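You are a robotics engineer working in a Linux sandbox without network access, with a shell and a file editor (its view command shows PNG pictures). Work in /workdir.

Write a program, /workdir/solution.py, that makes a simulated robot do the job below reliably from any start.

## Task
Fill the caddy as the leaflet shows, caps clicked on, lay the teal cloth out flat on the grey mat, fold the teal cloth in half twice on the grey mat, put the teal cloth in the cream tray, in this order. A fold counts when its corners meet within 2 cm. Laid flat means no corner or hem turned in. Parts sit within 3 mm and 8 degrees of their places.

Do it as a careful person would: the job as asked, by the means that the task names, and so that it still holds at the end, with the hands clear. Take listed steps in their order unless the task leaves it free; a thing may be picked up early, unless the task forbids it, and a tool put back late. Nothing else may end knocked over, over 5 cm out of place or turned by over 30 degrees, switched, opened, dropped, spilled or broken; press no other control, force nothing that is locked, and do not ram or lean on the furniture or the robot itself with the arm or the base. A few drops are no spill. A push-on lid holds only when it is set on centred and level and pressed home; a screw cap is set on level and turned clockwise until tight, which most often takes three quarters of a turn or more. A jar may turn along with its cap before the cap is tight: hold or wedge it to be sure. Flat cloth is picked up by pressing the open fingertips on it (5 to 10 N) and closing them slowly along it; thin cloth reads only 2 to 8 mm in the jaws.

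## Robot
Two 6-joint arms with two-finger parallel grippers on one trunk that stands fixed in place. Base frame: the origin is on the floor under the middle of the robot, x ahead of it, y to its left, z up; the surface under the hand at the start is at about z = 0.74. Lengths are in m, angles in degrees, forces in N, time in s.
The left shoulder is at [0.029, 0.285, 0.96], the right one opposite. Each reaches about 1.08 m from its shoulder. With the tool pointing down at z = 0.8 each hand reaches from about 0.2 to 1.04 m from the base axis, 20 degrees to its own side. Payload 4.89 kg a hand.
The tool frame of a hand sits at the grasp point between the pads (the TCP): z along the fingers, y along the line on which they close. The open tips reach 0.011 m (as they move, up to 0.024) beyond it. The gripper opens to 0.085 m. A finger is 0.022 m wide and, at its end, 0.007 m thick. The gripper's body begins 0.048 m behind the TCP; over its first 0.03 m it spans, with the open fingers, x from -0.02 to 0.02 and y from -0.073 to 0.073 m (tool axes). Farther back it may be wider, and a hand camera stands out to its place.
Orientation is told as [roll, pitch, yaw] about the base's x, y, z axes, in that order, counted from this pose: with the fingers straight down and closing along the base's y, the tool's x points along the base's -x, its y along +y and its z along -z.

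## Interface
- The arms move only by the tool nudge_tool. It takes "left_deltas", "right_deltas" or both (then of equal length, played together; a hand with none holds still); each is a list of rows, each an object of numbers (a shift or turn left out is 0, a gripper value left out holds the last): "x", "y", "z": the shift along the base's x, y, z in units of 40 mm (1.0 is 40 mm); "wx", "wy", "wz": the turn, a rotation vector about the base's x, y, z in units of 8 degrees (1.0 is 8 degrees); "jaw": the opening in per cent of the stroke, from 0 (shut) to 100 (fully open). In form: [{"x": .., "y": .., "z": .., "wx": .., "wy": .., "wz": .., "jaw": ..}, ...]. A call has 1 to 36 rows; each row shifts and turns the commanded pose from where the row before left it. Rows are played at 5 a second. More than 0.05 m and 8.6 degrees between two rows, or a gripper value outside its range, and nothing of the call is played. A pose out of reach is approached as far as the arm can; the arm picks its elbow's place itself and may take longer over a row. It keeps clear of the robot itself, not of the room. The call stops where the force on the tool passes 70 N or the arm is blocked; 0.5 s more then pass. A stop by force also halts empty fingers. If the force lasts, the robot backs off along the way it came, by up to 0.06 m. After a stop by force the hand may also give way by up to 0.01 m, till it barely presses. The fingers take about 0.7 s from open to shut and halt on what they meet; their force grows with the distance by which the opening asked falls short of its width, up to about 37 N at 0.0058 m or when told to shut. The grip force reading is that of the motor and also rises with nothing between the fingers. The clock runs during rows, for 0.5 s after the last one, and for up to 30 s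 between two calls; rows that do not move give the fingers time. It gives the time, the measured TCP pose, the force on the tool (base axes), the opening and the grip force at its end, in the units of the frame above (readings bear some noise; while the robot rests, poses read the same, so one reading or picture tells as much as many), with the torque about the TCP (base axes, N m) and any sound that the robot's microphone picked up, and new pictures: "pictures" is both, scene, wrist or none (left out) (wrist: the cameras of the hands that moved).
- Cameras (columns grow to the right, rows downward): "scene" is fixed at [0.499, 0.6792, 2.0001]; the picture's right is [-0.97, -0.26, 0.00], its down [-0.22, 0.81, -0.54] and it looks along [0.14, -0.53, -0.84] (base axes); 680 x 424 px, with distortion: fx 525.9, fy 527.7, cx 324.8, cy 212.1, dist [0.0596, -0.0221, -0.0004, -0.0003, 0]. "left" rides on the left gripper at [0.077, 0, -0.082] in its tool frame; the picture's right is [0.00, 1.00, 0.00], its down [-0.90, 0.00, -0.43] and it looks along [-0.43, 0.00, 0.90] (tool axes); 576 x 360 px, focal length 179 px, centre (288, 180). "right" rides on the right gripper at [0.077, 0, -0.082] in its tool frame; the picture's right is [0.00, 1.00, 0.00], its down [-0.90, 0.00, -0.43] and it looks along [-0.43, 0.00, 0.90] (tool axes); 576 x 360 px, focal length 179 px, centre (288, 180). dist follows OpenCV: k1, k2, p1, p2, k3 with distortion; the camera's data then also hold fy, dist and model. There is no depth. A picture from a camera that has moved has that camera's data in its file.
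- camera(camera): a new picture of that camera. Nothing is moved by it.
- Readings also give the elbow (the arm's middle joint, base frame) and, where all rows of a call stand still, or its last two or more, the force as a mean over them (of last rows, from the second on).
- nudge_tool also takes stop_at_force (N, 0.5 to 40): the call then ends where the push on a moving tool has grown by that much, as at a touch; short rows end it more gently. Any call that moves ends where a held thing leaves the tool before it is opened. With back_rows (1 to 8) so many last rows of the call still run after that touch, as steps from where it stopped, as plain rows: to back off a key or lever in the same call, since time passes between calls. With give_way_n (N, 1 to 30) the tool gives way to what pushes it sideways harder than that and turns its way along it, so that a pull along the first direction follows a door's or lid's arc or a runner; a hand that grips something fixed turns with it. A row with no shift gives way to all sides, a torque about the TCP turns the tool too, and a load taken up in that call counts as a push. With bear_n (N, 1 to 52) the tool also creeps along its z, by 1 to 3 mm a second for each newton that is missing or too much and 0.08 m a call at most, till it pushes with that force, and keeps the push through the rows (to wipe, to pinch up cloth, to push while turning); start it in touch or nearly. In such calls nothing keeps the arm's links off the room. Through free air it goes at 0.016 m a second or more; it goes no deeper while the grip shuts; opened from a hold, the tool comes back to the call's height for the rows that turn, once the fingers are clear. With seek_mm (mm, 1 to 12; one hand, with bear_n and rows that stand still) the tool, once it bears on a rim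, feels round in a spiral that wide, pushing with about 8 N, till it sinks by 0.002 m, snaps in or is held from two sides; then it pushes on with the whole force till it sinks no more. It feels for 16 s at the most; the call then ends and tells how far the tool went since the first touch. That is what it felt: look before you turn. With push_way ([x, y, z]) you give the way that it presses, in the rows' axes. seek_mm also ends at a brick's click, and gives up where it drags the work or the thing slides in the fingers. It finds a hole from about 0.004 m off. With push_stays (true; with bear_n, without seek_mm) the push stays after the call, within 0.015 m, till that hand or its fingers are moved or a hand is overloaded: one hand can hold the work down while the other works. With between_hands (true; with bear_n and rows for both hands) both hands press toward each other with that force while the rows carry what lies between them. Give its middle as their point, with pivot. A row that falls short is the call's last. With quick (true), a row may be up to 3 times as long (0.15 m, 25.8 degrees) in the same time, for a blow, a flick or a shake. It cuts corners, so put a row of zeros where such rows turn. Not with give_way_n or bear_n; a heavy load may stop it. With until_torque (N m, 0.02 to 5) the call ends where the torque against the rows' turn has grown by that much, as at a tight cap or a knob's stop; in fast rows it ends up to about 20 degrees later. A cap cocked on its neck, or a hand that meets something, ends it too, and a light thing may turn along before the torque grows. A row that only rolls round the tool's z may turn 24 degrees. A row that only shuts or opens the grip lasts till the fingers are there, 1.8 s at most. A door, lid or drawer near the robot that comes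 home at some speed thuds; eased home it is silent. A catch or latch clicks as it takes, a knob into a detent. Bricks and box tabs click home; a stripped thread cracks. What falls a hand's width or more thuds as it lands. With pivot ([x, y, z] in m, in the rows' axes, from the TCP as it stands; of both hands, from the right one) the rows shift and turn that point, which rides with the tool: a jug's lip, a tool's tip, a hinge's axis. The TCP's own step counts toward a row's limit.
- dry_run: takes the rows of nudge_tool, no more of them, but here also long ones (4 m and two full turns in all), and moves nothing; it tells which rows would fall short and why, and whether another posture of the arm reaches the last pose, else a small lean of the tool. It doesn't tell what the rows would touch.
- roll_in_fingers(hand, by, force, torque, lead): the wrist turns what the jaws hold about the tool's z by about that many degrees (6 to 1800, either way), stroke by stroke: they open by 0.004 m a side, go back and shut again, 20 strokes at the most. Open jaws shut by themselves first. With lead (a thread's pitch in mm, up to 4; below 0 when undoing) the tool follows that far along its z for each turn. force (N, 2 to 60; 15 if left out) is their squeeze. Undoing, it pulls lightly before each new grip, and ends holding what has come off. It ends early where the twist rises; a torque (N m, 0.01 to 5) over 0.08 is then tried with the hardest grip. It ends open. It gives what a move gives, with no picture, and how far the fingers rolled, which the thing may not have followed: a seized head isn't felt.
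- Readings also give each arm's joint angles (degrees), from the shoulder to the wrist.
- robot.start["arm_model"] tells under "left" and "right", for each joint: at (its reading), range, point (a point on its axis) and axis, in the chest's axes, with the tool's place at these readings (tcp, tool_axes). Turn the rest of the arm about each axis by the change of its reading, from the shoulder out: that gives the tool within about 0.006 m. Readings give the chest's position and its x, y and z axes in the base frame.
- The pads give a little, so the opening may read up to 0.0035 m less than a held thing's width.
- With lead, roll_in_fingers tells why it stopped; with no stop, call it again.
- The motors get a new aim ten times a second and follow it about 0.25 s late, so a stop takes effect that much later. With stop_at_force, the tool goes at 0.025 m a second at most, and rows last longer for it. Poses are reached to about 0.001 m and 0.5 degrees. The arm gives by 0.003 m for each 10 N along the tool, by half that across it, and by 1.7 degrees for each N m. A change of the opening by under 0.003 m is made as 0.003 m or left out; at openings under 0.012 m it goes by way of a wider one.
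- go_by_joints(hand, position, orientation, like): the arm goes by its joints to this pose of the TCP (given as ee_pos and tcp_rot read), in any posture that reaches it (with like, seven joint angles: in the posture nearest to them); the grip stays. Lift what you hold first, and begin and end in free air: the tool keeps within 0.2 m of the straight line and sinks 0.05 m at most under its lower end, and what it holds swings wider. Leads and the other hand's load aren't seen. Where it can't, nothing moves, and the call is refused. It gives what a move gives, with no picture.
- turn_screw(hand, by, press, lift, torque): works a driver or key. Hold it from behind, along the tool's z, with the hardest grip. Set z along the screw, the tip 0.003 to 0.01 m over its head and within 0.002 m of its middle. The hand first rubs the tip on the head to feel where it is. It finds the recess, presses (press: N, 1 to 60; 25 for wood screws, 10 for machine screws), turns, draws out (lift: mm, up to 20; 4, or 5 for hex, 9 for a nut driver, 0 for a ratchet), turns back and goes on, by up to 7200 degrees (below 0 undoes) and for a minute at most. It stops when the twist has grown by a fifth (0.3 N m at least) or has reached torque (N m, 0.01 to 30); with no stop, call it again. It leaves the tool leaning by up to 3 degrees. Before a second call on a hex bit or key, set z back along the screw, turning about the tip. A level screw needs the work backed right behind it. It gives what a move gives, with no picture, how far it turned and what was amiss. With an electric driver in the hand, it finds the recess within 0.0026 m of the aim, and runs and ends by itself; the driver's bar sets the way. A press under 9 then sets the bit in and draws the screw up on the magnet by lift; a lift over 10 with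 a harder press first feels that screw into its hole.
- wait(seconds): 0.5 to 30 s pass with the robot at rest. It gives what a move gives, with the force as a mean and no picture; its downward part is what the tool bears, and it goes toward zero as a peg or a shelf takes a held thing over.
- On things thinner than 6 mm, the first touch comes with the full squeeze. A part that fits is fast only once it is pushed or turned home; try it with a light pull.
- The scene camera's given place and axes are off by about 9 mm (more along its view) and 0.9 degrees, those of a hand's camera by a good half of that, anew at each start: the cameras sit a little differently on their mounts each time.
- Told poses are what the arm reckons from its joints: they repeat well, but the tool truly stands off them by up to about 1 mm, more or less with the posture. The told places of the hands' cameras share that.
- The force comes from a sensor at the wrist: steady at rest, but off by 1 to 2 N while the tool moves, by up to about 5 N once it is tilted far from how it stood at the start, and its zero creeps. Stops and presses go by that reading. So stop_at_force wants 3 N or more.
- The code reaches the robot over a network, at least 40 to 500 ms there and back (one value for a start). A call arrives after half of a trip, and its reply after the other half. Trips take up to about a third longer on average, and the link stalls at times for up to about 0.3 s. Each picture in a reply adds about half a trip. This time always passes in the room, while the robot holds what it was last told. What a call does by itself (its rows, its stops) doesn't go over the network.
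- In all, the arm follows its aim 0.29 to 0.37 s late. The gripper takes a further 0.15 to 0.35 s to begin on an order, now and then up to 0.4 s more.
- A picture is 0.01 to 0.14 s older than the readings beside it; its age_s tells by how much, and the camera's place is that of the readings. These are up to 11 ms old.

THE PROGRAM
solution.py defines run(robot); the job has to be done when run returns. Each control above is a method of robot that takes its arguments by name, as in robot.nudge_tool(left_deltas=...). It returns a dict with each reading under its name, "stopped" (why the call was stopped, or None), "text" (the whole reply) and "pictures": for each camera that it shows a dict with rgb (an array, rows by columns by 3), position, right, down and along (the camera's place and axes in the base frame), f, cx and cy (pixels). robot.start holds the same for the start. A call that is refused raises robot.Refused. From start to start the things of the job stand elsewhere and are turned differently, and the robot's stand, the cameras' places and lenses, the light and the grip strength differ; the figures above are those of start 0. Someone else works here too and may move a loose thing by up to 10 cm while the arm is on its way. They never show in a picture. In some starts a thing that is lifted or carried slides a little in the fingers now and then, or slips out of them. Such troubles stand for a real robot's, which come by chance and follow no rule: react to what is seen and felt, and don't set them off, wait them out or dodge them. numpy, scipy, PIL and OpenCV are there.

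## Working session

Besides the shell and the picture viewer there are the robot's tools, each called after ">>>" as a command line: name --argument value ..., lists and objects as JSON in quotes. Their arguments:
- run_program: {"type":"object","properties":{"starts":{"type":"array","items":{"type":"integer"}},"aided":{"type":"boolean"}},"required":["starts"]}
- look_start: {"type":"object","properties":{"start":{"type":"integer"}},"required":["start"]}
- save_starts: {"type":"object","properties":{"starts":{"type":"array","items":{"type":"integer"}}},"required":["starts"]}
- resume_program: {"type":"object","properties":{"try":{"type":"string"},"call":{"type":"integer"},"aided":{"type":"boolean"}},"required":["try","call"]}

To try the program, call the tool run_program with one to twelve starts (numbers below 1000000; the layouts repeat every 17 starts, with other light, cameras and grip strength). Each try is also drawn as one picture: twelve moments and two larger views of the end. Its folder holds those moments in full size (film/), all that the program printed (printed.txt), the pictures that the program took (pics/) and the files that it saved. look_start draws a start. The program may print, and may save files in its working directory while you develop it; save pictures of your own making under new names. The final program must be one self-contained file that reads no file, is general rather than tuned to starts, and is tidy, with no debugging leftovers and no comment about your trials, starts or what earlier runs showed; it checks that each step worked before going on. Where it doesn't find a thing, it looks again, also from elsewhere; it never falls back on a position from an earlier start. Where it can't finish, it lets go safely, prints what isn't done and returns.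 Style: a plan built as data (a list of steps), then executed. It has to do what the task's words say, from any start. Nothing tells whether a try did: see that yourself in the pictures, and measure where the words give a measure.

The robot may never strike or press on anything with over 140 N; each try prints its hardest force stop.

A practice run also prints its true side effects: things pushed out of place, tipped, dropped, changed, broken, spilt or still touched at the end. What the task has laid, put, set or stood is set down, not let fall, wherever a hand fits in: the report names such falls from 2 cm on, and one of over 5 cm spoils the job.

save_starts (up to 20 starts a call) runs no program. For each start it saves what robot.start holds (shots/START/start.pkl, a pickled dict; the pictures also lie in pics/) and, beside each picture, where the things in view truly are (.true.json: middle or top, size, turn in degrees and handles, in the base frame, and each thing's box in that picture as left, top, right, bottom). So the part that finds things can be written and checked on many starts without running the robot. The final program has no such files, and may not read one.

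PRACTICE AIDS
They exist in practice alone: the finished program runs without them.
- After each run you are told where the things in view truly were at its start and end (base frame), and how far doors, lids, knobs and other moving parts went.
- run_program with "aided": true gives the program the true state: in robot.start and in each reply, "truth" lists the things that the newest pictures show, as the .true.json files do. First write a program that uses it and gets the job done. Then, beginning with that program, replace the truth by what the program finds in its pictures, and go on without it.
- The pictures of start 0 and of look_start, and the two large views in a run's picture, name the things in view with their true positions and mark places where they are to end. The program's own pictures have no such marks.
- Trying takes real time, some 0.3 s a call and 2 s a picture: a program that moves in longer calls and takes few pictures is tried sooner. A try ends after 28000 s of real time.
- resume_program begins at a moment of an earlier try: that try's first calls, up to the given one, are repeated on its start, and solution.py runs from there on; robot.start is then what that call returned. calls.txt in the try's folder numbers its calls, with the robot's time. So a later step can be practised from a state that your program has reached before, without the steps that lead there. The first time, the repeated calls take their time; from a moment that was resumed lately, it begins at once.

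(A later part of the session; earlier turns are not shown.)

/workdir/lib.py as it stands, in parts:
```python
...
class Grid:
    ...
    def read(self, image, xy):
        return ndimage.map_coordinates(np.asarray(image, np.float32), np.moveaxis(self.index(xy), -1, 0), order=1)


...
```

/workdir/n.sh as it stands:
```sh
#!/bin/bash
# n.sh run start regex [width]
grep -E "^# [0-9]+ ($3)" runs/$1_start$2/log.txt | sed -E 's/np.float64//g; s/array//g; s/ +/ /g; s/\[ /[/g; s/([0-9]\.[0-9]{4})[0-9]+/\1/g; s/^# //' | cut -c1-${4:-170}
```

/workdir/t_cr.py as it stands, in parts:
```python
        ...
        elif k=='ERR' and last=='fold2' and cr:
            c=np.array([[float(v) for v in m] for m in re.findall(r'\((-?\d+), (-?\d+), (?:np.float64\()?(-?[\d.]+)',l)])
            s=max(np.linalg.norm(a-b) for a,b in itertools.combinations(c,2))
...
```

```bash
cd /workdir; f() { awk -v a=$2 -v b=$3 '{n=($1=="#")?$2:$1} n>=a && n<=b' runs/075_start$1/log.txt | sed -E 's/np.float64//g; s/array//g; s/([0-9]\.[0-9]{4})[0-9]+/\1/g; s/ +/ /g' | cut -c1-${4:-330}; }; f 152 569 583; echo; f 152 1148 1161; echo; f 153 427 445
```

```text
569 camer overview<lay_flat right 
# 569 quad [0.2993 0.2924 0.2984 0.2935] 0.0025 [0.0038 0.0074 0.0045 0.0044] 0.8 -2 [-0.0232 0.0033]
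# 569 DONE lay_flat 940.5
570 942.1 nudge fly<overview L [0.4237, 0.1243, 1.001] [-0.5, 0.1, 0.2] F[-0.17, -0.16, -0.61] g0.0851 0.1 R [0.4241, -0.0958, 1.0002] [-0.2, 0.0, -0.2] F[-0.4, 0.56, 0.67] g0.0851 0.0 
571 camer overview<fold_once left 
572 camer overview<fold_once right 
573 945.6 nudge fly<fold_grips L [0.4677, 0.1469, 0.8757] [0.4, -0.1, -90.9] F[-0.5, 0.5, 0.6] g0.0851 0.2 R [0.4638, -0.1127, 0.8753] [0.1, 0.1, 89.8] F[-0.3, 0.6, 1.1] g0.0851 0.1 
574 947.2 nudge fly<press_on L [0.4658, 0.1442, 0.8] [0.1, 0.1, -90.3] F[0.1, 0.8, -0.1] g0.0396 0.1 R [0.4637, -0.1093, 0.8004] [0.3, -0.1, 89.4] F[-0.7, 1.0, 0.4] g0.0403 0.2 
575 948.7 nudge shift<press_on L [0.4658, 0.1441, 0.7697] [-0.1, 0.1, -90.8] F[0.0, 0.2, 0.3] g0.0396 0.1 R [0.4635, -0.1104, 0.7697] [-0.2, 0.1, 89.4] F[-0.4, 1.1, 0.6] g0.0403 0.1 
576 950.3 nudge press_on<pinch L [0.466, 0.144, 0.7658] [0.0, 0.2, -90.8] F[-1.45, 0.52, 5.68] g0.0399 1.1 R [0.4639, -0.11, 0.766] [-0.2, 0.2, 89.4] F[-0.78, -0.13, 5.58] g0.0403 0.0 
577 952.6 nudge pinch<pinch_both L [0.4668, 0.1437, 0.7676] [0.2, 0.0, -90.8] F[-1.01, 0.21, 9.23] g0.0129 2.4 R [0.464, -0.1096, 0.7678] [-0.2, -0.3, 89.5] F[-1.87, 1.21, 9.17] g0.0125 2.0 
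578 954.4 nudge set_gap<lift_grip L [0.4666, 0.1436, 0.7677] [-0.3, 0.2, -90.8] F[-1.1, 0.45, 7.9] g0.002 38.0 R [0.4641, -0.1095, 0.768] [-0.3, 0.0, 89.5] F[-0.38, 1.78, 5.89] g0.0073 30.3 
579 955.9 nudge shift<lift_grip L [0.4663, 0.1437, 0.7805] [-0.2, 0.2, -90.8] F[-0.33, 0.29, -0.89] g0.002 36.9 R [0.4636, -0.1098, 0.7813] [-0.1, 0.0, 89.5] F[-1.03, 0.79, 0.63] g0.0013 8.0 
# 579 gaps {'left': (0.002, 36.9), 'right': (0.0013, 8.0)}
580 958.5 nudge shift<carry L [0.4665, 0.1434, 0.9306] [-0.2, 0.2, -90.8] F[0.2, 0.4, -0.5] g0.002 37.4 R [0.4632, -0.1097, 0.9312] [-0.1, 0.0, 89.2] F[-0.8, 0.9, 0.9] g0.0013 8.5 
581 960.5 nudge shift<carry L [0.4096, 0.1745, 0.9263] [0.5, -0.3, -53.9] F[-0.5, -0.2, -0.6] g0.002 37.8 R [0.5578, -0.0319, 0.9253] [0.4, 0.1, 125.6] F[-0.2, 0.5, 1.1] g0.0 0.1 stopped in row 8 (right hand): the held thing left the tool; the commanded pose is now the measured one
582 961.5 nudge shift<carry L [0.4093, 0.1735, 0.9253] [0.1, 0.1, -54.5] F[0.1, -0.5, -0.4] g0.002 37.7 R [0.5578, -0.0317, 0.9254] [-0.1, -0.2, 125.7] F[-0.9, 0.6, 0.9] g0.0 0.1 
# 582 END Lost('the cloth slipped from the fingers')
583 965.4 nudge fly<let_cloth_go R [0.3637, -0.317, 0.9493] [0.0, 0.1, 0.1] F[0.3, 1.1, 0.8] g0.0848 0.1 

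1148 camer overview<fold_once left 
1149 camer overview<fold_once right 
1150 1993.1 nudge fly<fold_grips L [0.4657, 0.1445, 0.8765] [0.1, -0.2, -90.8] F[-0.1, -0.2, 0.2] g0.0851 0.0 R [0.4644, -0.1166, 0.8752] [0.5, 0.3, 89.6] F[-1.4, 0.9, 0.5] g0.0851 0.0 
1151 1994.8 nudge fly<press_on L [0.4665, 0.1402, 0.7999] [0.0, 0.4, -90.1] F[-0.4, 1.1, 0.1] g0.0403 0.0 R [0.4639, -0.11, 0.8008] [-0.3, -0.3, 89.6] F[-0.7, 0.5, 0.2] g0.0409 0.1 
1152 1996.2 nudge shift<press_on L [0.4669, 0.1398, 0.7703] [-0.1, -0.1, -90.7] F[0.5, 0.4, 0.7] g0.0403 0.0 R [0.4643, -0.1112, 0.7695] [-0.1, 0.2, 89.6] F[-1.0, 0.9, -0.1] g0.0409 0.2 
1153 1997.9 nudge press_on<pinch L [0.4671, 0.1398, 0.7656] [-0.1, 0.0, -90.6] F[-0.53, 1.06, 5.38] g0.0409 0.3 R [0.4647, -0.1112, 0.766] [-0.1, 0.2, 89.6] F[-2.69, -0.39, 6.18] g0.0409 1.3 
1154 2001.0 nudge pinch<pinch_both L [0.4677, 0.1396, 0.7677] [0.1, -0.2, -90.6] F[1.65, 0.25, 8.37] g0.0129 2.6 R [0.4638, -0.1107, 0.7679] [0.0, 0.2, 89.6] F[-3.45, 0.22, 9.11] g0.0125 1.8 
1155 2006.6 nudge set_gap<lift_grip L [0.4657, 0.1399, 0.7677] [-0.1, 0.0, -90.6] F[-2.01, 1.18, 10.56] g0.0013 11.2 R [0.4639, -0.1111, 0.768] [0.1, 0.3, 89.6] F[-3.67, -0.01, 10.55] g0.0023 37.6 
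1156 2008.0 nudge shift<lift_grip L [0.4666, 0.1394, 0.7804] [0.0, -0.1, -90.6] F[-0.2, 0.85, -0.7] g0.0013 11.0 R [0.4641, -0.1115, 0.7806] [0.1, 0.2, 89.6] F[-1.35, 0.45, 0.19] g0.0023 37.4 
# 1156 gaps {'left': (0.0013, 11.0), 'right': (0.0023, 37.4)}
1157 2010.5 nudge shift<carry L [0.4666, 0.1401, 0.9308] [0.0, -0.1, -90.6] F[-0.3, 0.5, -0.3] g0.0013 10.8 R [0.4641, -0.1105, 0.9318] [0.1, 0.2, 89.6] F[-1.3, 0.4, 0.1] g0.0023 37.8 
1158 2012.8 nudge shift<carry L [0.4104, 0.1725, 0.9257] [-0.4, 0.1, -54.3] F[0.4, 0.6, 0.0] g0.0007 10.1 R [0.5574, -0.032, 0.9247] [-0.1, -0.1, 125.6] F[-1.2, 0.5, -0.3] g0.0023 37.6 
1159 2014.9 nudge shift<carry L [0.383, 0.1626, 0.9255] [0.4, -0.1, -17.9] F[0.3, 0.4, 0.0] g0.0 0.2 R [0.6209, 0.0855, 0.9261] [-0.1, -0.1, 162.1] F[-1.7, 0.1, -0.4] g0.0023 37.6 stopped in row 8 (left hand): the held thing left the tool; the commanded pose is now the measured one
1160 2015.9 nudge shift<carry L [0.3824, 0.164, 0.9256] [-0.1, -0.1, -17.9] F[0.5, 0.9, 0.3] g0.0 0.0 R [0.6208, 0.0852, 0.9263] [-0.1, -0.1, 162.0] F[-1.3, 0.3, -0.6] g0.0023 37.3 
# 1160 END Lost('the cloth slipped from the fingers')
1161 2017.6 nudge fly<let_cloth_go L [0.3641, 0.3436, 0.9501] [0.0, 0.1, 0.0] F[0.2, 0.7, -0.5] g0.0851 0.0 

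427 camer overview<fold_once left 
428 camer overview<fold_once right 
429 801.4 nudge fly<fold_grips L [0.7615, 0.0955, 0.8753] [-0.4, -0.3, -89.7] F[0.0, 0.1, 0.8] g0.0847 0.0 R [0.7651, -0.1645, 0.8763] [0.3, -0.3, 90.6] F[-0.1, 0.9, -0.7] g0.0847 0.0 
430 803.3 nudge fly<press_on L [0.7623, 0.0939, 0.8004] [0.4, 0.2, -89.2] F[0.1, 0.2, 0.5] g0.04 0.0 R [0.7653, -0.1635, 0.7996] [-0.4, 0.0, 90.9] F[-0.2, 1.0, -0.2] g0.04 0.0 
431 805.0 nudge shift<press_on L [0.7608, 0.0942, 0.7704] [0.0, 0.0, -89.2] F[0.0, 0.6, 0.8] g0.04 0.1 R [0.7649, -0.1637, 0.7699] [0.0, 0.3, 90.9] F[0.4, 0.5, -0.1] g0.04 0.0 
432 807.0 nudge press_on<pinch L [0.7611, 0.0941, 0.7655] [0.0, 0.0, -89.2] F[-1.13, 1.01, 5.96] g0.04 0.8 R [0.7653, -0.1636, 0.7664] [-0.1, 0.4, 90.9] F[-0.94, 0.16, 5.99] g0.0405 1.0 
433 809.7 nudge pinch<pinch_both L [0.7617, 0.0937, 0.7672] [0.0, -0.2, -89.2] F[-0.93, 0.02, 8.74] g0.0121 1.8 R [0.766, -0.1637, 0.7683] [0.0, -0.1, 91.0] F[0.09, 0.58, 8.79] g0.0123 2.6 
434 815.6 nudge set_gap<lift_grip L [0.7614, 0.0932, 0.7667] [-0.1, 0.3, -89.2] F[-0.54, 0.95, 7.72] g0.0033 5.8 R [0.7657, -0.1635, 0.7681] [0.0, 0.1, 90.7] F[-1.72, -0.13, 9.14] g0.0035 5.0 
435 817.3 nudge shift<lift_grip L [0.7612, 0.0937, 0.779] [-0.2, 0.3, -89.2] F[-0.55, 0.25, 0.1] g0.0029 4.7 R [0.7655, -0.1633, 0.7791] [0.0, 0.1, 90.7] F[0.59, 0.66, -0.66] g0.002 43.3 
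# 435 gaps {'left': (0.0029, 4.7), 'right': (0.002, 43.3)}
436 820.1 nudge shift<carry L [0.7616, 0.0938, 0.9308] [0.2, -0.2, -89.2] F[-0.1, 0.3, 0.0] g0.0029 4.4 R [0.7649, -0.1637, 0.9311] [0.0, 0.1, 90.7] F[0.6, 0.4, -0.4] g0.002 44.3 
437 822.6 nudge shift<carry L [0.7066, 0.1247, 0.9262] [-0.1, 0.0, -53.4] F[-0.3, 0.1, 0.5] g0.0029 4.6 R [0.8595, -0.083, 0.9254] [0.1, 0.1, 126.4] F[-0.2, 0.1, -0.8] g0.002 43.7 
438 825.1 nudge shift<carry L [0.6792, 0.1155, 0.9256] [0.0, -0.1, -18.1] F[-0.4, 0.2, 0.4] g0.0029 4.0 R [0.9176, 0.0326, 0.9264] [-14.7, 13.8, 160.3] F[0.4, -0.5, 0.0] g0.002 43.6 
439 829.3 nudge sweep<lay_doubled L [0.6285, -0.0398, 0.7948] [19.9, 0.0, -17.6] F[0.5, 0.0, 0.6] g0.0029 4.7 R [0.8752, -0.1193, 0.7953] [-19.8, 0.0, 162.3] F[-0.5, 0.2, -0.9] g0.002 44.5 
440 831.8 nudge sweep<lay_doubled L [0.6173, -0.0762, 0.7702] [30.1, -0.2, -18.0] F[0.3, 1.1, 0.8] g0.0029 5.2 R [0.8622, -0.1555, 0.7709] [-30.2, 0.0, 162.2] F[-0.8, 0.3, -1.0] g0.002 43.9 
441 833.5 nudge set_gap<release L [0.6174, -0.0761, 0.7707] [30.1, -0.2, -18.0] F[0.5, 1.34, 1.49] g0.0255 0.2 R [0.8622, -0.1553, 0.7714] [-30.2, 0.0, 162.2] F[-0.56, 0.27, -0.05] g0.0264 0.1 
442 835.0 nudge shift<release L [0.6094, -0.1005, 0.813] [30.1, -0.2, -18.0] F[0.4, 0.3, 0.3] g0.026 0.1 R [0.8539, -0.1797, 0.8142] [-30.2, 0.0, 162.2] F[-0.2, 0.2, -0.9] g0.026 0.1 
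# 442 DONE fold_once 835.0
443 837.5 nudge fly<look_along L [0.6717, 0.0497, 0.851] [-0.2, -0.1, -18.1] F[-0.57, 0.13, 0.3] g0.0851 0.0 R [0.8892, -0.0223, 0.8513] [-3.2, 3.7, 161.6] F[0.08, 0.35, -0.2] g0.0851 0.0 
444 camer look_along<__init__ left 
445 camer look_along<__init__ right 
# 445 strip [0.1467 0.2971 0.1535 0.2962] 72.3 bared [ 1.5 -0.5 1.5] ends [1.125 4.9438]
# 445 ERR [(0, 0, (-742.0)), (0, 0, (-742.0)), (0, 0, (-742.0)), (0, 0, (-742.0))]
# 445 slides {'left': ([-0.0095, -0.009 ]), 'right': ([-0.0076, -0.009 ])}
```

```bash
cd /workdir; cat > t_thin.py <<'E'
import re,glob,collections
st=collections.defaultdict(lambda:[0,0,0])
for f in sorted(glob.glob('/workdir/runs/0[5-7]*/log.txt')):
    L=open(f).read().split('\n')
    for i,l in enumerate(L):
        m=re.match(r"# \d+ gaps (.*)",l)
        if not m: continue
        g=eval(m[1]); 
        ctx=' '.join(x.split()[3] for x in L[max(0,i-9):i] if re.match(r'\d+ [\d.]+ nudge',x))
        nxt=' '.join(x.split()[3] for x in L[i+1:i+9] if re.match(r'\d+ [\d.]+ nudge',x))
        kind='scoop' if 'scoop' in ctx else 'fold1' if 'pinch_both' in ctx and 'fold_grips' in ctx else 'fold2' if 'pinch_strip' in ctx else 'hem' if 'pinch_both' in ctx else 'tip'
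        for h,(gap,force) in g.items():
            lost=False
            for x in L[i+1:i+60]:
                mm=re.search(h[0].upper()+r' \[[^\]]*\] \[[^\]]*\] F\[[^\]]*\] g([\d.]+)',x)
                if mm:
                    if float(mm[1])>.01: break
                    if float(mm[1])<.0005: lost=True; break
            k=(kind,min(round(gap*1000*2)/2,4.0)); st[k][0]+=1; st[k][1]+=lost; st[k][2]+=force<15
for k in sorted(st): print(k,'n %d lost %d weak %d'%tuple(st[k]))
E
python3 t_thin.py;  f() { awk -v a=$2 -v b=$3 '{n=($1=="#")?$2:$1} n>=a && n<=b' runs/075_start$1/log.txt | grep -v "ERR\|camer" | sed -E 's/np.float64//g; s/array//g; s/([0-9]\.[0-9]{4})[0-9]+/\1/g; s/ +/ /g' | cut -c1-${4:-330}; }; for s in 140 141 143 144 145 149 150 153 154 155 156; do echo == $s; ./n.sh 075 $s 'gaps|foldedge|strip|UNPINCH|GAP' 140 | awk '/strip/{s=$0; next} /foldedge/{print s; print; f=1; next} f{print; if(/GAP/||/UNP/)f=0}' | grep -v UNPINCH | tr '\n' ' ' | sed -E "s/([0-9]+ strip)/\n\1/g; s/'//g; s/strip \[[^]]*\]//g; s/(GAP [0-9.]+ \[[^]]*\]) \[[^]]*\]/\1/g; s/([0-9]\.[0-9])[0-9]{3}([] ])/\1\2/g" | cut -c1-230; echo; done
```

```text
('fold1', 0.0) n 2 lost 0 weak 1
('fold1', 0.5) n 1 lost 0 weak 1
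('fold1', 1.5) n 2 lost 2 weak 2
('fold1', 2.0) n 7 lost 0 weak 1
('fold1', 2.5) n 43 lost 0 weak 12
('fold1', 3.0) n 19 lost 0 weak 19
('fold2', 0.0) n 3 lost 3 weak 1
('fold2', 1.5) n 5 lost 0 weak 0
('fold2', 2.0) n 7 lost 0 weak 4
('fold2', 2.5) n 7 lost 0 weak 3
('fold2', 3.0) n 2 lost 0 weak 1
('fold2', 3.5) n 6 lost 0 weak 4
('fold2', 4.0) n 6 lost 0 weak 5
('hem', 0.0) n 2 lost 0 weak 0
('hem', 0.5) n 1 lost 0 weak 1
('hem', 1.5) n 2 lost 0 weak 0
('hem', 2.0) n 20 lost 0 weak 0
('hem', 2.5) n 120 lost 0 weak 63
('hem', 3.0) n 32 lost 0 weak 26
('hem', 3.5) n 9 lost 0 weak 6
('hem', 4.0) n 8 lost 0 weak 3
('scoop', 2.0) n 8 lost 0 weak 0
('scoop', 2.5) n 7 lost 0 weak 0
('scoop', 3.0) n 6 lost 0 weak 2
('scoop', 3.5) n 5 lost 0 weak 0
('scoop', 4.0) n 26 lost 0 weak 8
('tip', 0.0) n 4 lost 0 weak 1
('tip', 1.5) n 16 lost 1 weak 1
('tip', 2.0) n 75 lost 0 weak 18
('tip', 2.5) n 234 lost 0 weak 103
('tip', 3.0) n 122 lost 0 weak 89
('tip', 3.5) n 46 lost 0 weak 27
('tip', 4.0) n 68 lost 0 weak 37
== 140

410  71.2 bared [9. 6.75 4.5 ] ends [8.9 1.925 ] 413 foldedge 6.6 147.1 420 gaps {left: (0.0036, 15.0), right: (0.0016, 42.2)} 434 GAP 11.0 [0 11] -43 
603  71.6 bared [7.5 7.75 8. ] ends [5.2 0.5 ] 606 foldedge 6.3 148.0 613 gaps {left: (0.004, 8.0), right: (0.002, 42.9)} 627 GAP 10.1 [2 10] -43 

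== 141

528  72.2 bared [6.5 8.75 3. ] ends [4.275 0.925] 531 foldedge 5.5 147.6 539 gaps {left: (0.0, 33.6), right: (0.0024, 6.1)} 
555  69.4 bared [11.5 6.75 10. ] ends [9.025 1. ] 558 foldedge 4.6 144.7 566 gaps {left: (0.0, 34.1), right: (0.0024, 41.9)} 
880  73.0 bared [9. 8.5 8. ] ends [6.3 1.7 ] 883 foldedge 4.7 148.9 890 gaps {left: (0.0035, 11.9), right: (0.002, 16.2)} 904 GAP 10.4 [10 3] -42 

== 143

449  71.9 bared [7. 8.25 5.5 ] ends [5.8 0. ] 452 foldedge 5.0 148.3 459 gaps {left: (0.0044, 7.0), right: (0.0016, 35.3)} 473 GAP 6.9 [6 4] -43 

== 144

419  71.8 bared [9. 7.7 6.5 ] ends [11.0 3.5 ] 422 foldedge 6.0 147.6 429 gaps {left: (0.0036, 1.8), right: (0.0019, 7.6)} 443 GAP 14.5 [14 0] -37 
806  72.0 bared [11. 7.9 5. ] ends [4.1 1.5] 809 foldedge 5.1 146.7 816 gaps {left: (0.006, 3.9), right: (0.0024, 3.9)} 830 GAP 10.1 [4 10] -40 

== 145

465  71.8 bared [10. 7.75 5.5 ] ends [5.1 0.225] 468 foldedge 4.3 148.0 475 gaps {left: (0.0035, 10.3), right: (0.0016, 36.3)} 489 GAP 5.0 [0 5] -41 

== 149

843  71.2 bared [8.5 8. 7.5] ends [10.0 1.4 ] 846 foldedge 7.0 147.2 853 gaps {left: (0.0037, 10.4), right: (0.002, 8.4)} 867 GAP 8.5 [7 6] -44 

== 150

434  68.6 bared [9.5 8.75 4. ] ends [7.9 0. ] 437 foldedge 10.8 144.7 444 gaps {left: (0.0, 0.0), right: (0.0068, 22.6)} 
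452  70.4 bared [10.5 8.5 10.5 ] ends [6.05 1.075] 455 foldedge 15.2 139.3 463 gaps {left: (0.0024, 34.0), right: (0.0027, 33.4)} 
593  71.0 bared [12.5 8.9 9.5 ] ends [5.475 0.5] 596 foldedge 7.1 146.7 603 gaps {left: (0.0027, 33.8), right: (0.0015, 34.0)} 617 GAP 5.0 [5 0] -44 

== 153

453  71.3 bared [8. 8.75 9.5 ] ends [8.525 2.7] 456 foldedge 7.1 148.3 463 gaps {left: (0.0029, 43.8), right: (0.0015, 43.8)} 477 GAP 5.0 [5 2] -46 

== 154

382  70.3 bared [8.5 7. 5.5] ends [7.125 1.7] 385 foldedge 8.3 146.9 392 gaps {left: (0.0032, 10.3), right: (0.0023, 7.0)} 416 gaps {left: (0.0036, 36.3)} 434 gaps {right: (0.0029, 11.8)} 452 gaps {left: (0.0023, 5.8)} 466 gaps {r
710  70.7 bared [9. 6.9 5. ] ends [6.95 0. ] 713 foldedge 7.0 147.7 721 gaps {left: (0.0043, 4.8), right: (0.002, 6.9)} 735 GAP 7.5 [6 5] -41 

== 155

634  72.3 bared [7. 7.2 7.5 ] ends [10.525 3.5 ] 637 foldedge 4.0 148.8 644 gaps {left: (0.0043, 4.0), right: (0.0019, 9.3)} 658 GAP 9.9 [7 7] -40 

== 156

446  71.3 bared [10. 8.7 7.5 ] ends [8.6 0.4] 449 foldedge 9.4 146.4 456 gaps {left: (0.0036, 22.7), right: (0.0021, 23.2)} 470 GAP 10.3 [7 8] -42 
```

```bash
cd /workdir; ls; ls dev; wc -l dev/*.py; cat final.sh; cat mk.sh
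```

```text
__pycache__
calls.py
cor.py
dev
dev_025
dev_028
dev_036
dev_037
dev_041
dev_042
dev_044
dev_048
dev_049
dev_050
dev_055
dev_069
dev_070
dev_075
f.sh
final.py
final.sh
lg.sh
lib.py
logs.py
mk.sh
mont.py
multi.py
n.sh
pics
queue.txt
r.sh
replay.py
runs
sheet.py
shots
solution.py
sp.sh
start0
t_abs.py
t_bias.py
t_br.py
t_c37.py
t_cal.py
t_caps.py
t_caps2.py
t_corner.py
t_cr.py
t_cu.py
t_curl.py
t_curl2.py
t_curl3.py
t_cz.py
t_dp.py
t_ez.py
t_f1.py
t_geo.py
t_hang.py
t_hem.py
t_jaw.py
t_lk.py
t_m1.py
t_m2.py
t_mock.py
t_moves.py
t_opt.py
t_opt2.py
t_parts.py
t_pin.py
t_prof.py
t_r2.py
t_sc.py
t_seam0.py
t_seam1.py
t_seam2.py
t_seam3.py
t_seam4.py
t_sit.py
t_sit2.py
t_slide.py
t_spread.py
t_stack.py
t_stack2.py
t_stack3.py
t_sum.py
t_sum2.py
t_tc.py
t_tc2.py
t_tc3.py
t_thin.py
t_tip.py
t_tow.py
t_tray.py
t_tri.py
t_v.py
t_zoom.py
truth.py
undef.py
v
a_geom.py
b_view.py
c_rig.py
d_parts.py
devlog.py
e1.py
e2.py
e_room.py
f_caddy.py
f_fallen.py
g_cloth.py
h_handle.py
i_spread.py
j_fold.py
k_tray.py
l_plan.py
lib0.py
x_all.py
x_c1.py
x_c2.py
x_c3.py
x_c4.py
x_c5.py
x_c6.py
x_c7.py
x_caddy.py
x_cal.py
x_d1.py
x_f1.py
x_f2.py
x_f3.py
x_f4.py
x_f5.py
x_f6.py
x_force.py
x_g1.py
x_g2.py
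x_h1.py
x_h2.py
x_i1.py
x_i2.py
x_j1.py
x_none.py
x_p1.py
x_s1.py
x_s2.py
x_top.py
x_util.py
   116 dev/a_geom.py
   244 dev/b_view.py
   120 dev/c_rig.py
   275 dev/d_parts.py
    66 dev/devlog.py
    18 dev/e1.py
    23 dev/e2.py
    83 dev/e_room.py
   411 dev/f_caddy.py
    75 dev/f_fallen.py
   127 dev/g_cloth.py
   169 dev/h_handle.py
   337 dev/i_spread.py
   220 dev/j_fold.py
    81 dev/k_tray.py
    65 dev/l_plan.py
    56 dev/lib0.py
    20 dev/x_all.py
    56 dev/x_c1.py
    24 dev/x_c2.py
    28 dev/x_c3.py
    36 dev/x_c4.py
    22 dev/x_c5.py
    15 dev/x_c6.py
    10 dev/x_c7.py
     9 dev/x_caddy.py
    18 dev/x_cal.py
    28 dev/x_d1.py
    27 dev/x_f1.py
    16 dev/x_f2.py
    13 dev/x_f3.py
     5 dev/x_f4.py
     5 dev/x_f5.py
     4 dev/x_f6.py
    11 dev/x_force.py
    58 dev/x_g1.py
    19 dev/x_g2.py
    63 dev/x_h1.py
    38 dev/x_h2.py
    31 dev/x_i1.py
    29 dev/x_i2.py
    52 dev/x_j1.py
     1 dev/x_none.py
    11 dev/x_p1.py
    20 dev/x_s1.py
     9 dev/x_s2.py
    34 dev/x_top.py
    95 dev/x_util.py
  3293 total
#!/bin/bash
cd /workdir; cat dev/[a-m]_*.py | grep -v '#DEV$' | python3 -c "
import sys,re
s=re.sub(r'\n{4,}','\n\n\n',sys.stdin.read()).rstrip()+'\n'
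open('final.py','w').write(s)"
python3 -m py_compile final.py && wc final.py && awk 'length>130{print FILENAME": "FNR" "length}' final.py
#!/bin/bash
# usage: mk.sh main-file...   (development build with logging)
cd /workdir; cat dev/[a-m]_*.py > lib.py; cat lib.py "$@" dev/devlog.py > solution.py; python3 -m py_compile solution.py
printf 'def note(*a): print(*a)\ndef keep(n,i): cv2.imwrite("/workdir/v/k_"+n+".png",i)\n' >> lib.py
```

```bash
cd /workdir; cat dev/h_handle.py
```

```text
# ---------------------------------------------------------------- handling the cloth

PINCH_FORCE = 8
EMPTY_GAP = 0.0007
LOW_TRAVEL_Z = 0.86


class Lost(Exception):
    """The cloth isn't in the fingers, or doesn't lie as it should."""


class Untidy(Lost):
    """The cloth lies about as it should, but not well enough to be sure of."""


def closing_along(way, about=0.0):
    """The yaw nearest to the given one at which the fingers close along this direction."""
    return about + wrap(bearing(way) - 90 - about, 180)


def tips_over(place, hand, xy, height, axes, gap=0.0):
    """The pose with the lowest edge of the finger tips so high over this point of the mat."""
    def tcp(tool):
        return at(xy, MAT_Z + height) - tip_reach(gap) * tool[:, 2] + 0.011 * abs(tool[2, 0]) * UP

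    leant = axes
    for _ in range(2):
        leant = place.rig.leaning(hand, [tcp(leant), tcp(leant) + 0.03 * UP], axes, level=height < 0.05)
    return Pose(tcp(leant), leant)


def tips_of(rig, hand):
    """Where the finger tips are; their height counts from the mat."""
    return rig.position(hand) + tip_reach(rig.gap(hand)) * rig.axes(hand)[:, 2] - MAT_Z * UP


def clear_of_caddy(place, xy, yaw):
    """Whether a hand that is turned so can pinch there without touching what stands in the caddy."""
    return room(obstacles(place, None), hand_boxes(0.0, 0.03, 0), xy, yaw) > 0.006


def rise(place, hands, height, step=0.02, still=0):
    rig = place.rig
    rig.shift(step, still, **{hand: Pose(rig.position(hand) + height * UP) for hand in hands})


def press_on(place, grips, gap, force, clear=0.006, **options):
    """Sets the open finger tips of one or both hands on the cloth. A grip is a point and the tool's axes."""
    rig = place.rig
    low = {hand: tips_over(place, hand, xy, clear, axes, gap) for hand, (xy, axes) in grips.items()}
    place.fly(LOW_TRAVEL_Z, **{hand: Pose(pose.position + 0.03 * UP, pose.axes, gap) for hand, pose in low.items()})
    if any(dist(rig.position(hand), pose.position) > 0.04 for hand, pose in low.items()):
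        raise Lost("the hand doesn't get to the cloth")
    rig.shift(0.015, 1, **low)
    rig.play({hand: [{}] * 5 for hand in grips}, bear_n=force, push_way=DOWNWARD, **options)


def lift_grip(place, hands):
    """Shuts the fingers and lifts them off the mat. Gives the hands that hold cloth."""
    rig = place.rig
    rig.set_gap(**{hand: 0.0 for hand in hands})
    rig.shift(0.008, 2, **{hand: Pose(rig.position(hand) + 0.016 * UP, gap=0.0) for hand in hands})
    note('gaps', {h: (rig.gap(h), rig.reply[h + '_grasp_force']) for h in hands})  #DEV
    return [hand for hand in hands if rig.gap(hand) > EMPTY_GAP]


def pinch(place, grips, gap, clear=0.006, force=PINCH_FORCE):
    """Gathers the cloth under the finger tips and lifts it a little. Gives the hands that hold it."""
    rig = place.rig
    press_on(place, grips, gap, force, clear)
    for _ in range(4):
        now = max(0.013, *map(rig.gap, grips))
        rows = [{"jaw": float(100 * g / STROKE)} for g in np.linspace(now, 0.013, 2 + int(max(now - 0.02, 0) / 0.006))[1:]]
        if rig.play({hand: rows for hand in grips}, bear_n=force, push_way=DOWNWARD):
            break
    return lift_grip(place, grips)


def unpinch(place, gap):
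    """Presses what both hands have pinched up down again, and smooths it by opening the fingers on it."""
    rise(place, HANDS, -0.012, 0.006)
    for rows in ([{}] * 5, [{"jaw": float(100 * g / STROKE)} for g in np.linspace(0.013, gap, 8)]):
        place.rig.play({hand: rows for hand in HANDS}, bear_n=PINCH_FORCE, push_way=DOWNWARD)
    place.rig.set_gap(left=gap, right=gap)
    rise(place, HANDS, 0.04)


def scoop(place, hand, edge, out, level, travel):
    """Takes all layers at a point of the cloth's edge: the outer finger, tilted down onto the mat, slides in and pushes
    them up against the inner one. Hand and jaws take short turns, so that this one doesn't shift the top layer."""
    rig, gap = place.rig, travel + 0.004

    def pose(opening, height):
        axes = turn(at(across(out), 0) * np.degrees(np.arcsin(0.003 / (opening + 0.007)))) @ level
        closing = axes[:, 1] * np.sign(axes[:2, 1] @ out)
        pad = at(edge + (opening - travel) * out, MAT_Z + height + 0.007 * abs(axes[2, 1]) + 0.011 * abs(axes[2, 0]))
        return Pose(pad - closing * opening / 2 - tip_reach(opening) * axes[:, 2], axes)

    place.fly(LOW_TRAVEL_Z, **{hand: pose(gap, 0.035)._replace(gap=gap)})
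    rig.shift(0.015, 2, **{hand: pose(gap, 0.006)})
    if dist(rig.position(hand), pose(gap, 0.006).position) > 0.006:
        raise Lost("the hand doesn't get to the cloth")
    rig.play({hand: [{}] * 5}, bear_n=PINCH_FORCE, push_way=DOWNWARD)
    height, path = rig.position(hand)[2] - pose(gap, 0.0).position[2], []
    for opening in np.arange(gap - 0.004, 0.0155, -0.004):
        path += [pose(opening + 0.002, height), Pose(None, None, opening)]
    rig.go(hand, *path, pose(0.012, height), bear_n=PINCH_FORCE, push_way=DOWNWARD)
    return bool(lift_grip(place, [hand]))


def carry(place, *stations, step=ROW_SHIFT, still=0):
    """Takes hands that hold the cloth through stations, each a pose per hand, and makes sure that they still do."""
    rig = place.rig
    for poses in stations:
        rig.shift(step, still, **poses)
        if any(rig.gap(hand) < EMPTY_GAP for hand in poses):
            raise Lost("the cloth slipped from the fingers")
        if any(dist(rig.position(hand), pose.position) > 0.02 for hand, pose in poses.items()):
            raise Lost("the hand is held up")


def sweep(place, stations, step=ROW_SHIFT, still=0):
    """Like carry, but without a halt at the stations."""
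    rig = place.rig
    if not rig.move(step, still, **{hand: [poses[hand] for poses in stations] for hand in stations[0]}):
        carry(place, stations[-1], step=step, still=still)
    if any(rig.gap(hand) < EMPTY_GAP for hand in stations[0]):
        raise Lost("the cloth slipped from the fingers")


def release(place, *hands, gap=0.035):
    rig = place.rig
    rig.set_gap(**{hand: gap for hand in hands})
    rig.shift(0.02, **{hand: Pose(rig.position(hand) - 0.05 * rig.axes(hand)[:, 2]) for hand in hands})


def abreast(place, middle, angle, width, height, axes):
    """Both hands side by side, facing this way, with their finger tips so far apart."""
    return {hand: tips_over(place, hand, middle + SIDE[hand] * width / 2 * heading(angle + 90), height, axes[hand])
            for hand in HANDS}


def aside(place, hand):
    return place.hover(hand, place.spot(-0.12, 0.33 * SIDE[hand]), 0.95)


def look_at_cloth(place, hand, xy, z=0.93):
    outline = see_cloth([place.look_from(hand, place.hover(hand, xy + [0.04, 0.0], z), z)], around(xy))
    if outline is None:
        raise Lost("the cloth isn't where it was laid")
    return outline


def overview(place):
    """The cloth's outline, seen by both hands from over the mat, or else from over the rest of the table."""
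    rig, views = place.rig, []
    for ahead, out, z in ((-0.06, 0.11, 1.0), (0.04, 0.3, 1.05), (-0.12, 0.42, 1.05)):
        place.fly(still=2, **{hand: place.hover(hand, place.spot(ahead, out * SIDE[hand]), z) for hand in HANDS})
        views += [rig.look(hand) for hand in HANDS]
        outline = see_cloth(views, place.grid(0.003))
        if outline:
            return see_cloth(views, around(outline.centre))
    raise Failed("the teal cloth is not to be seen on the table")


def on_mat(place, points, margin=0.0):
    return bool(np.all(np.abs((points - place.mat.centre) @ frame(place.mat.yaw)) < MAT_SIDE / 2 + margin))
```

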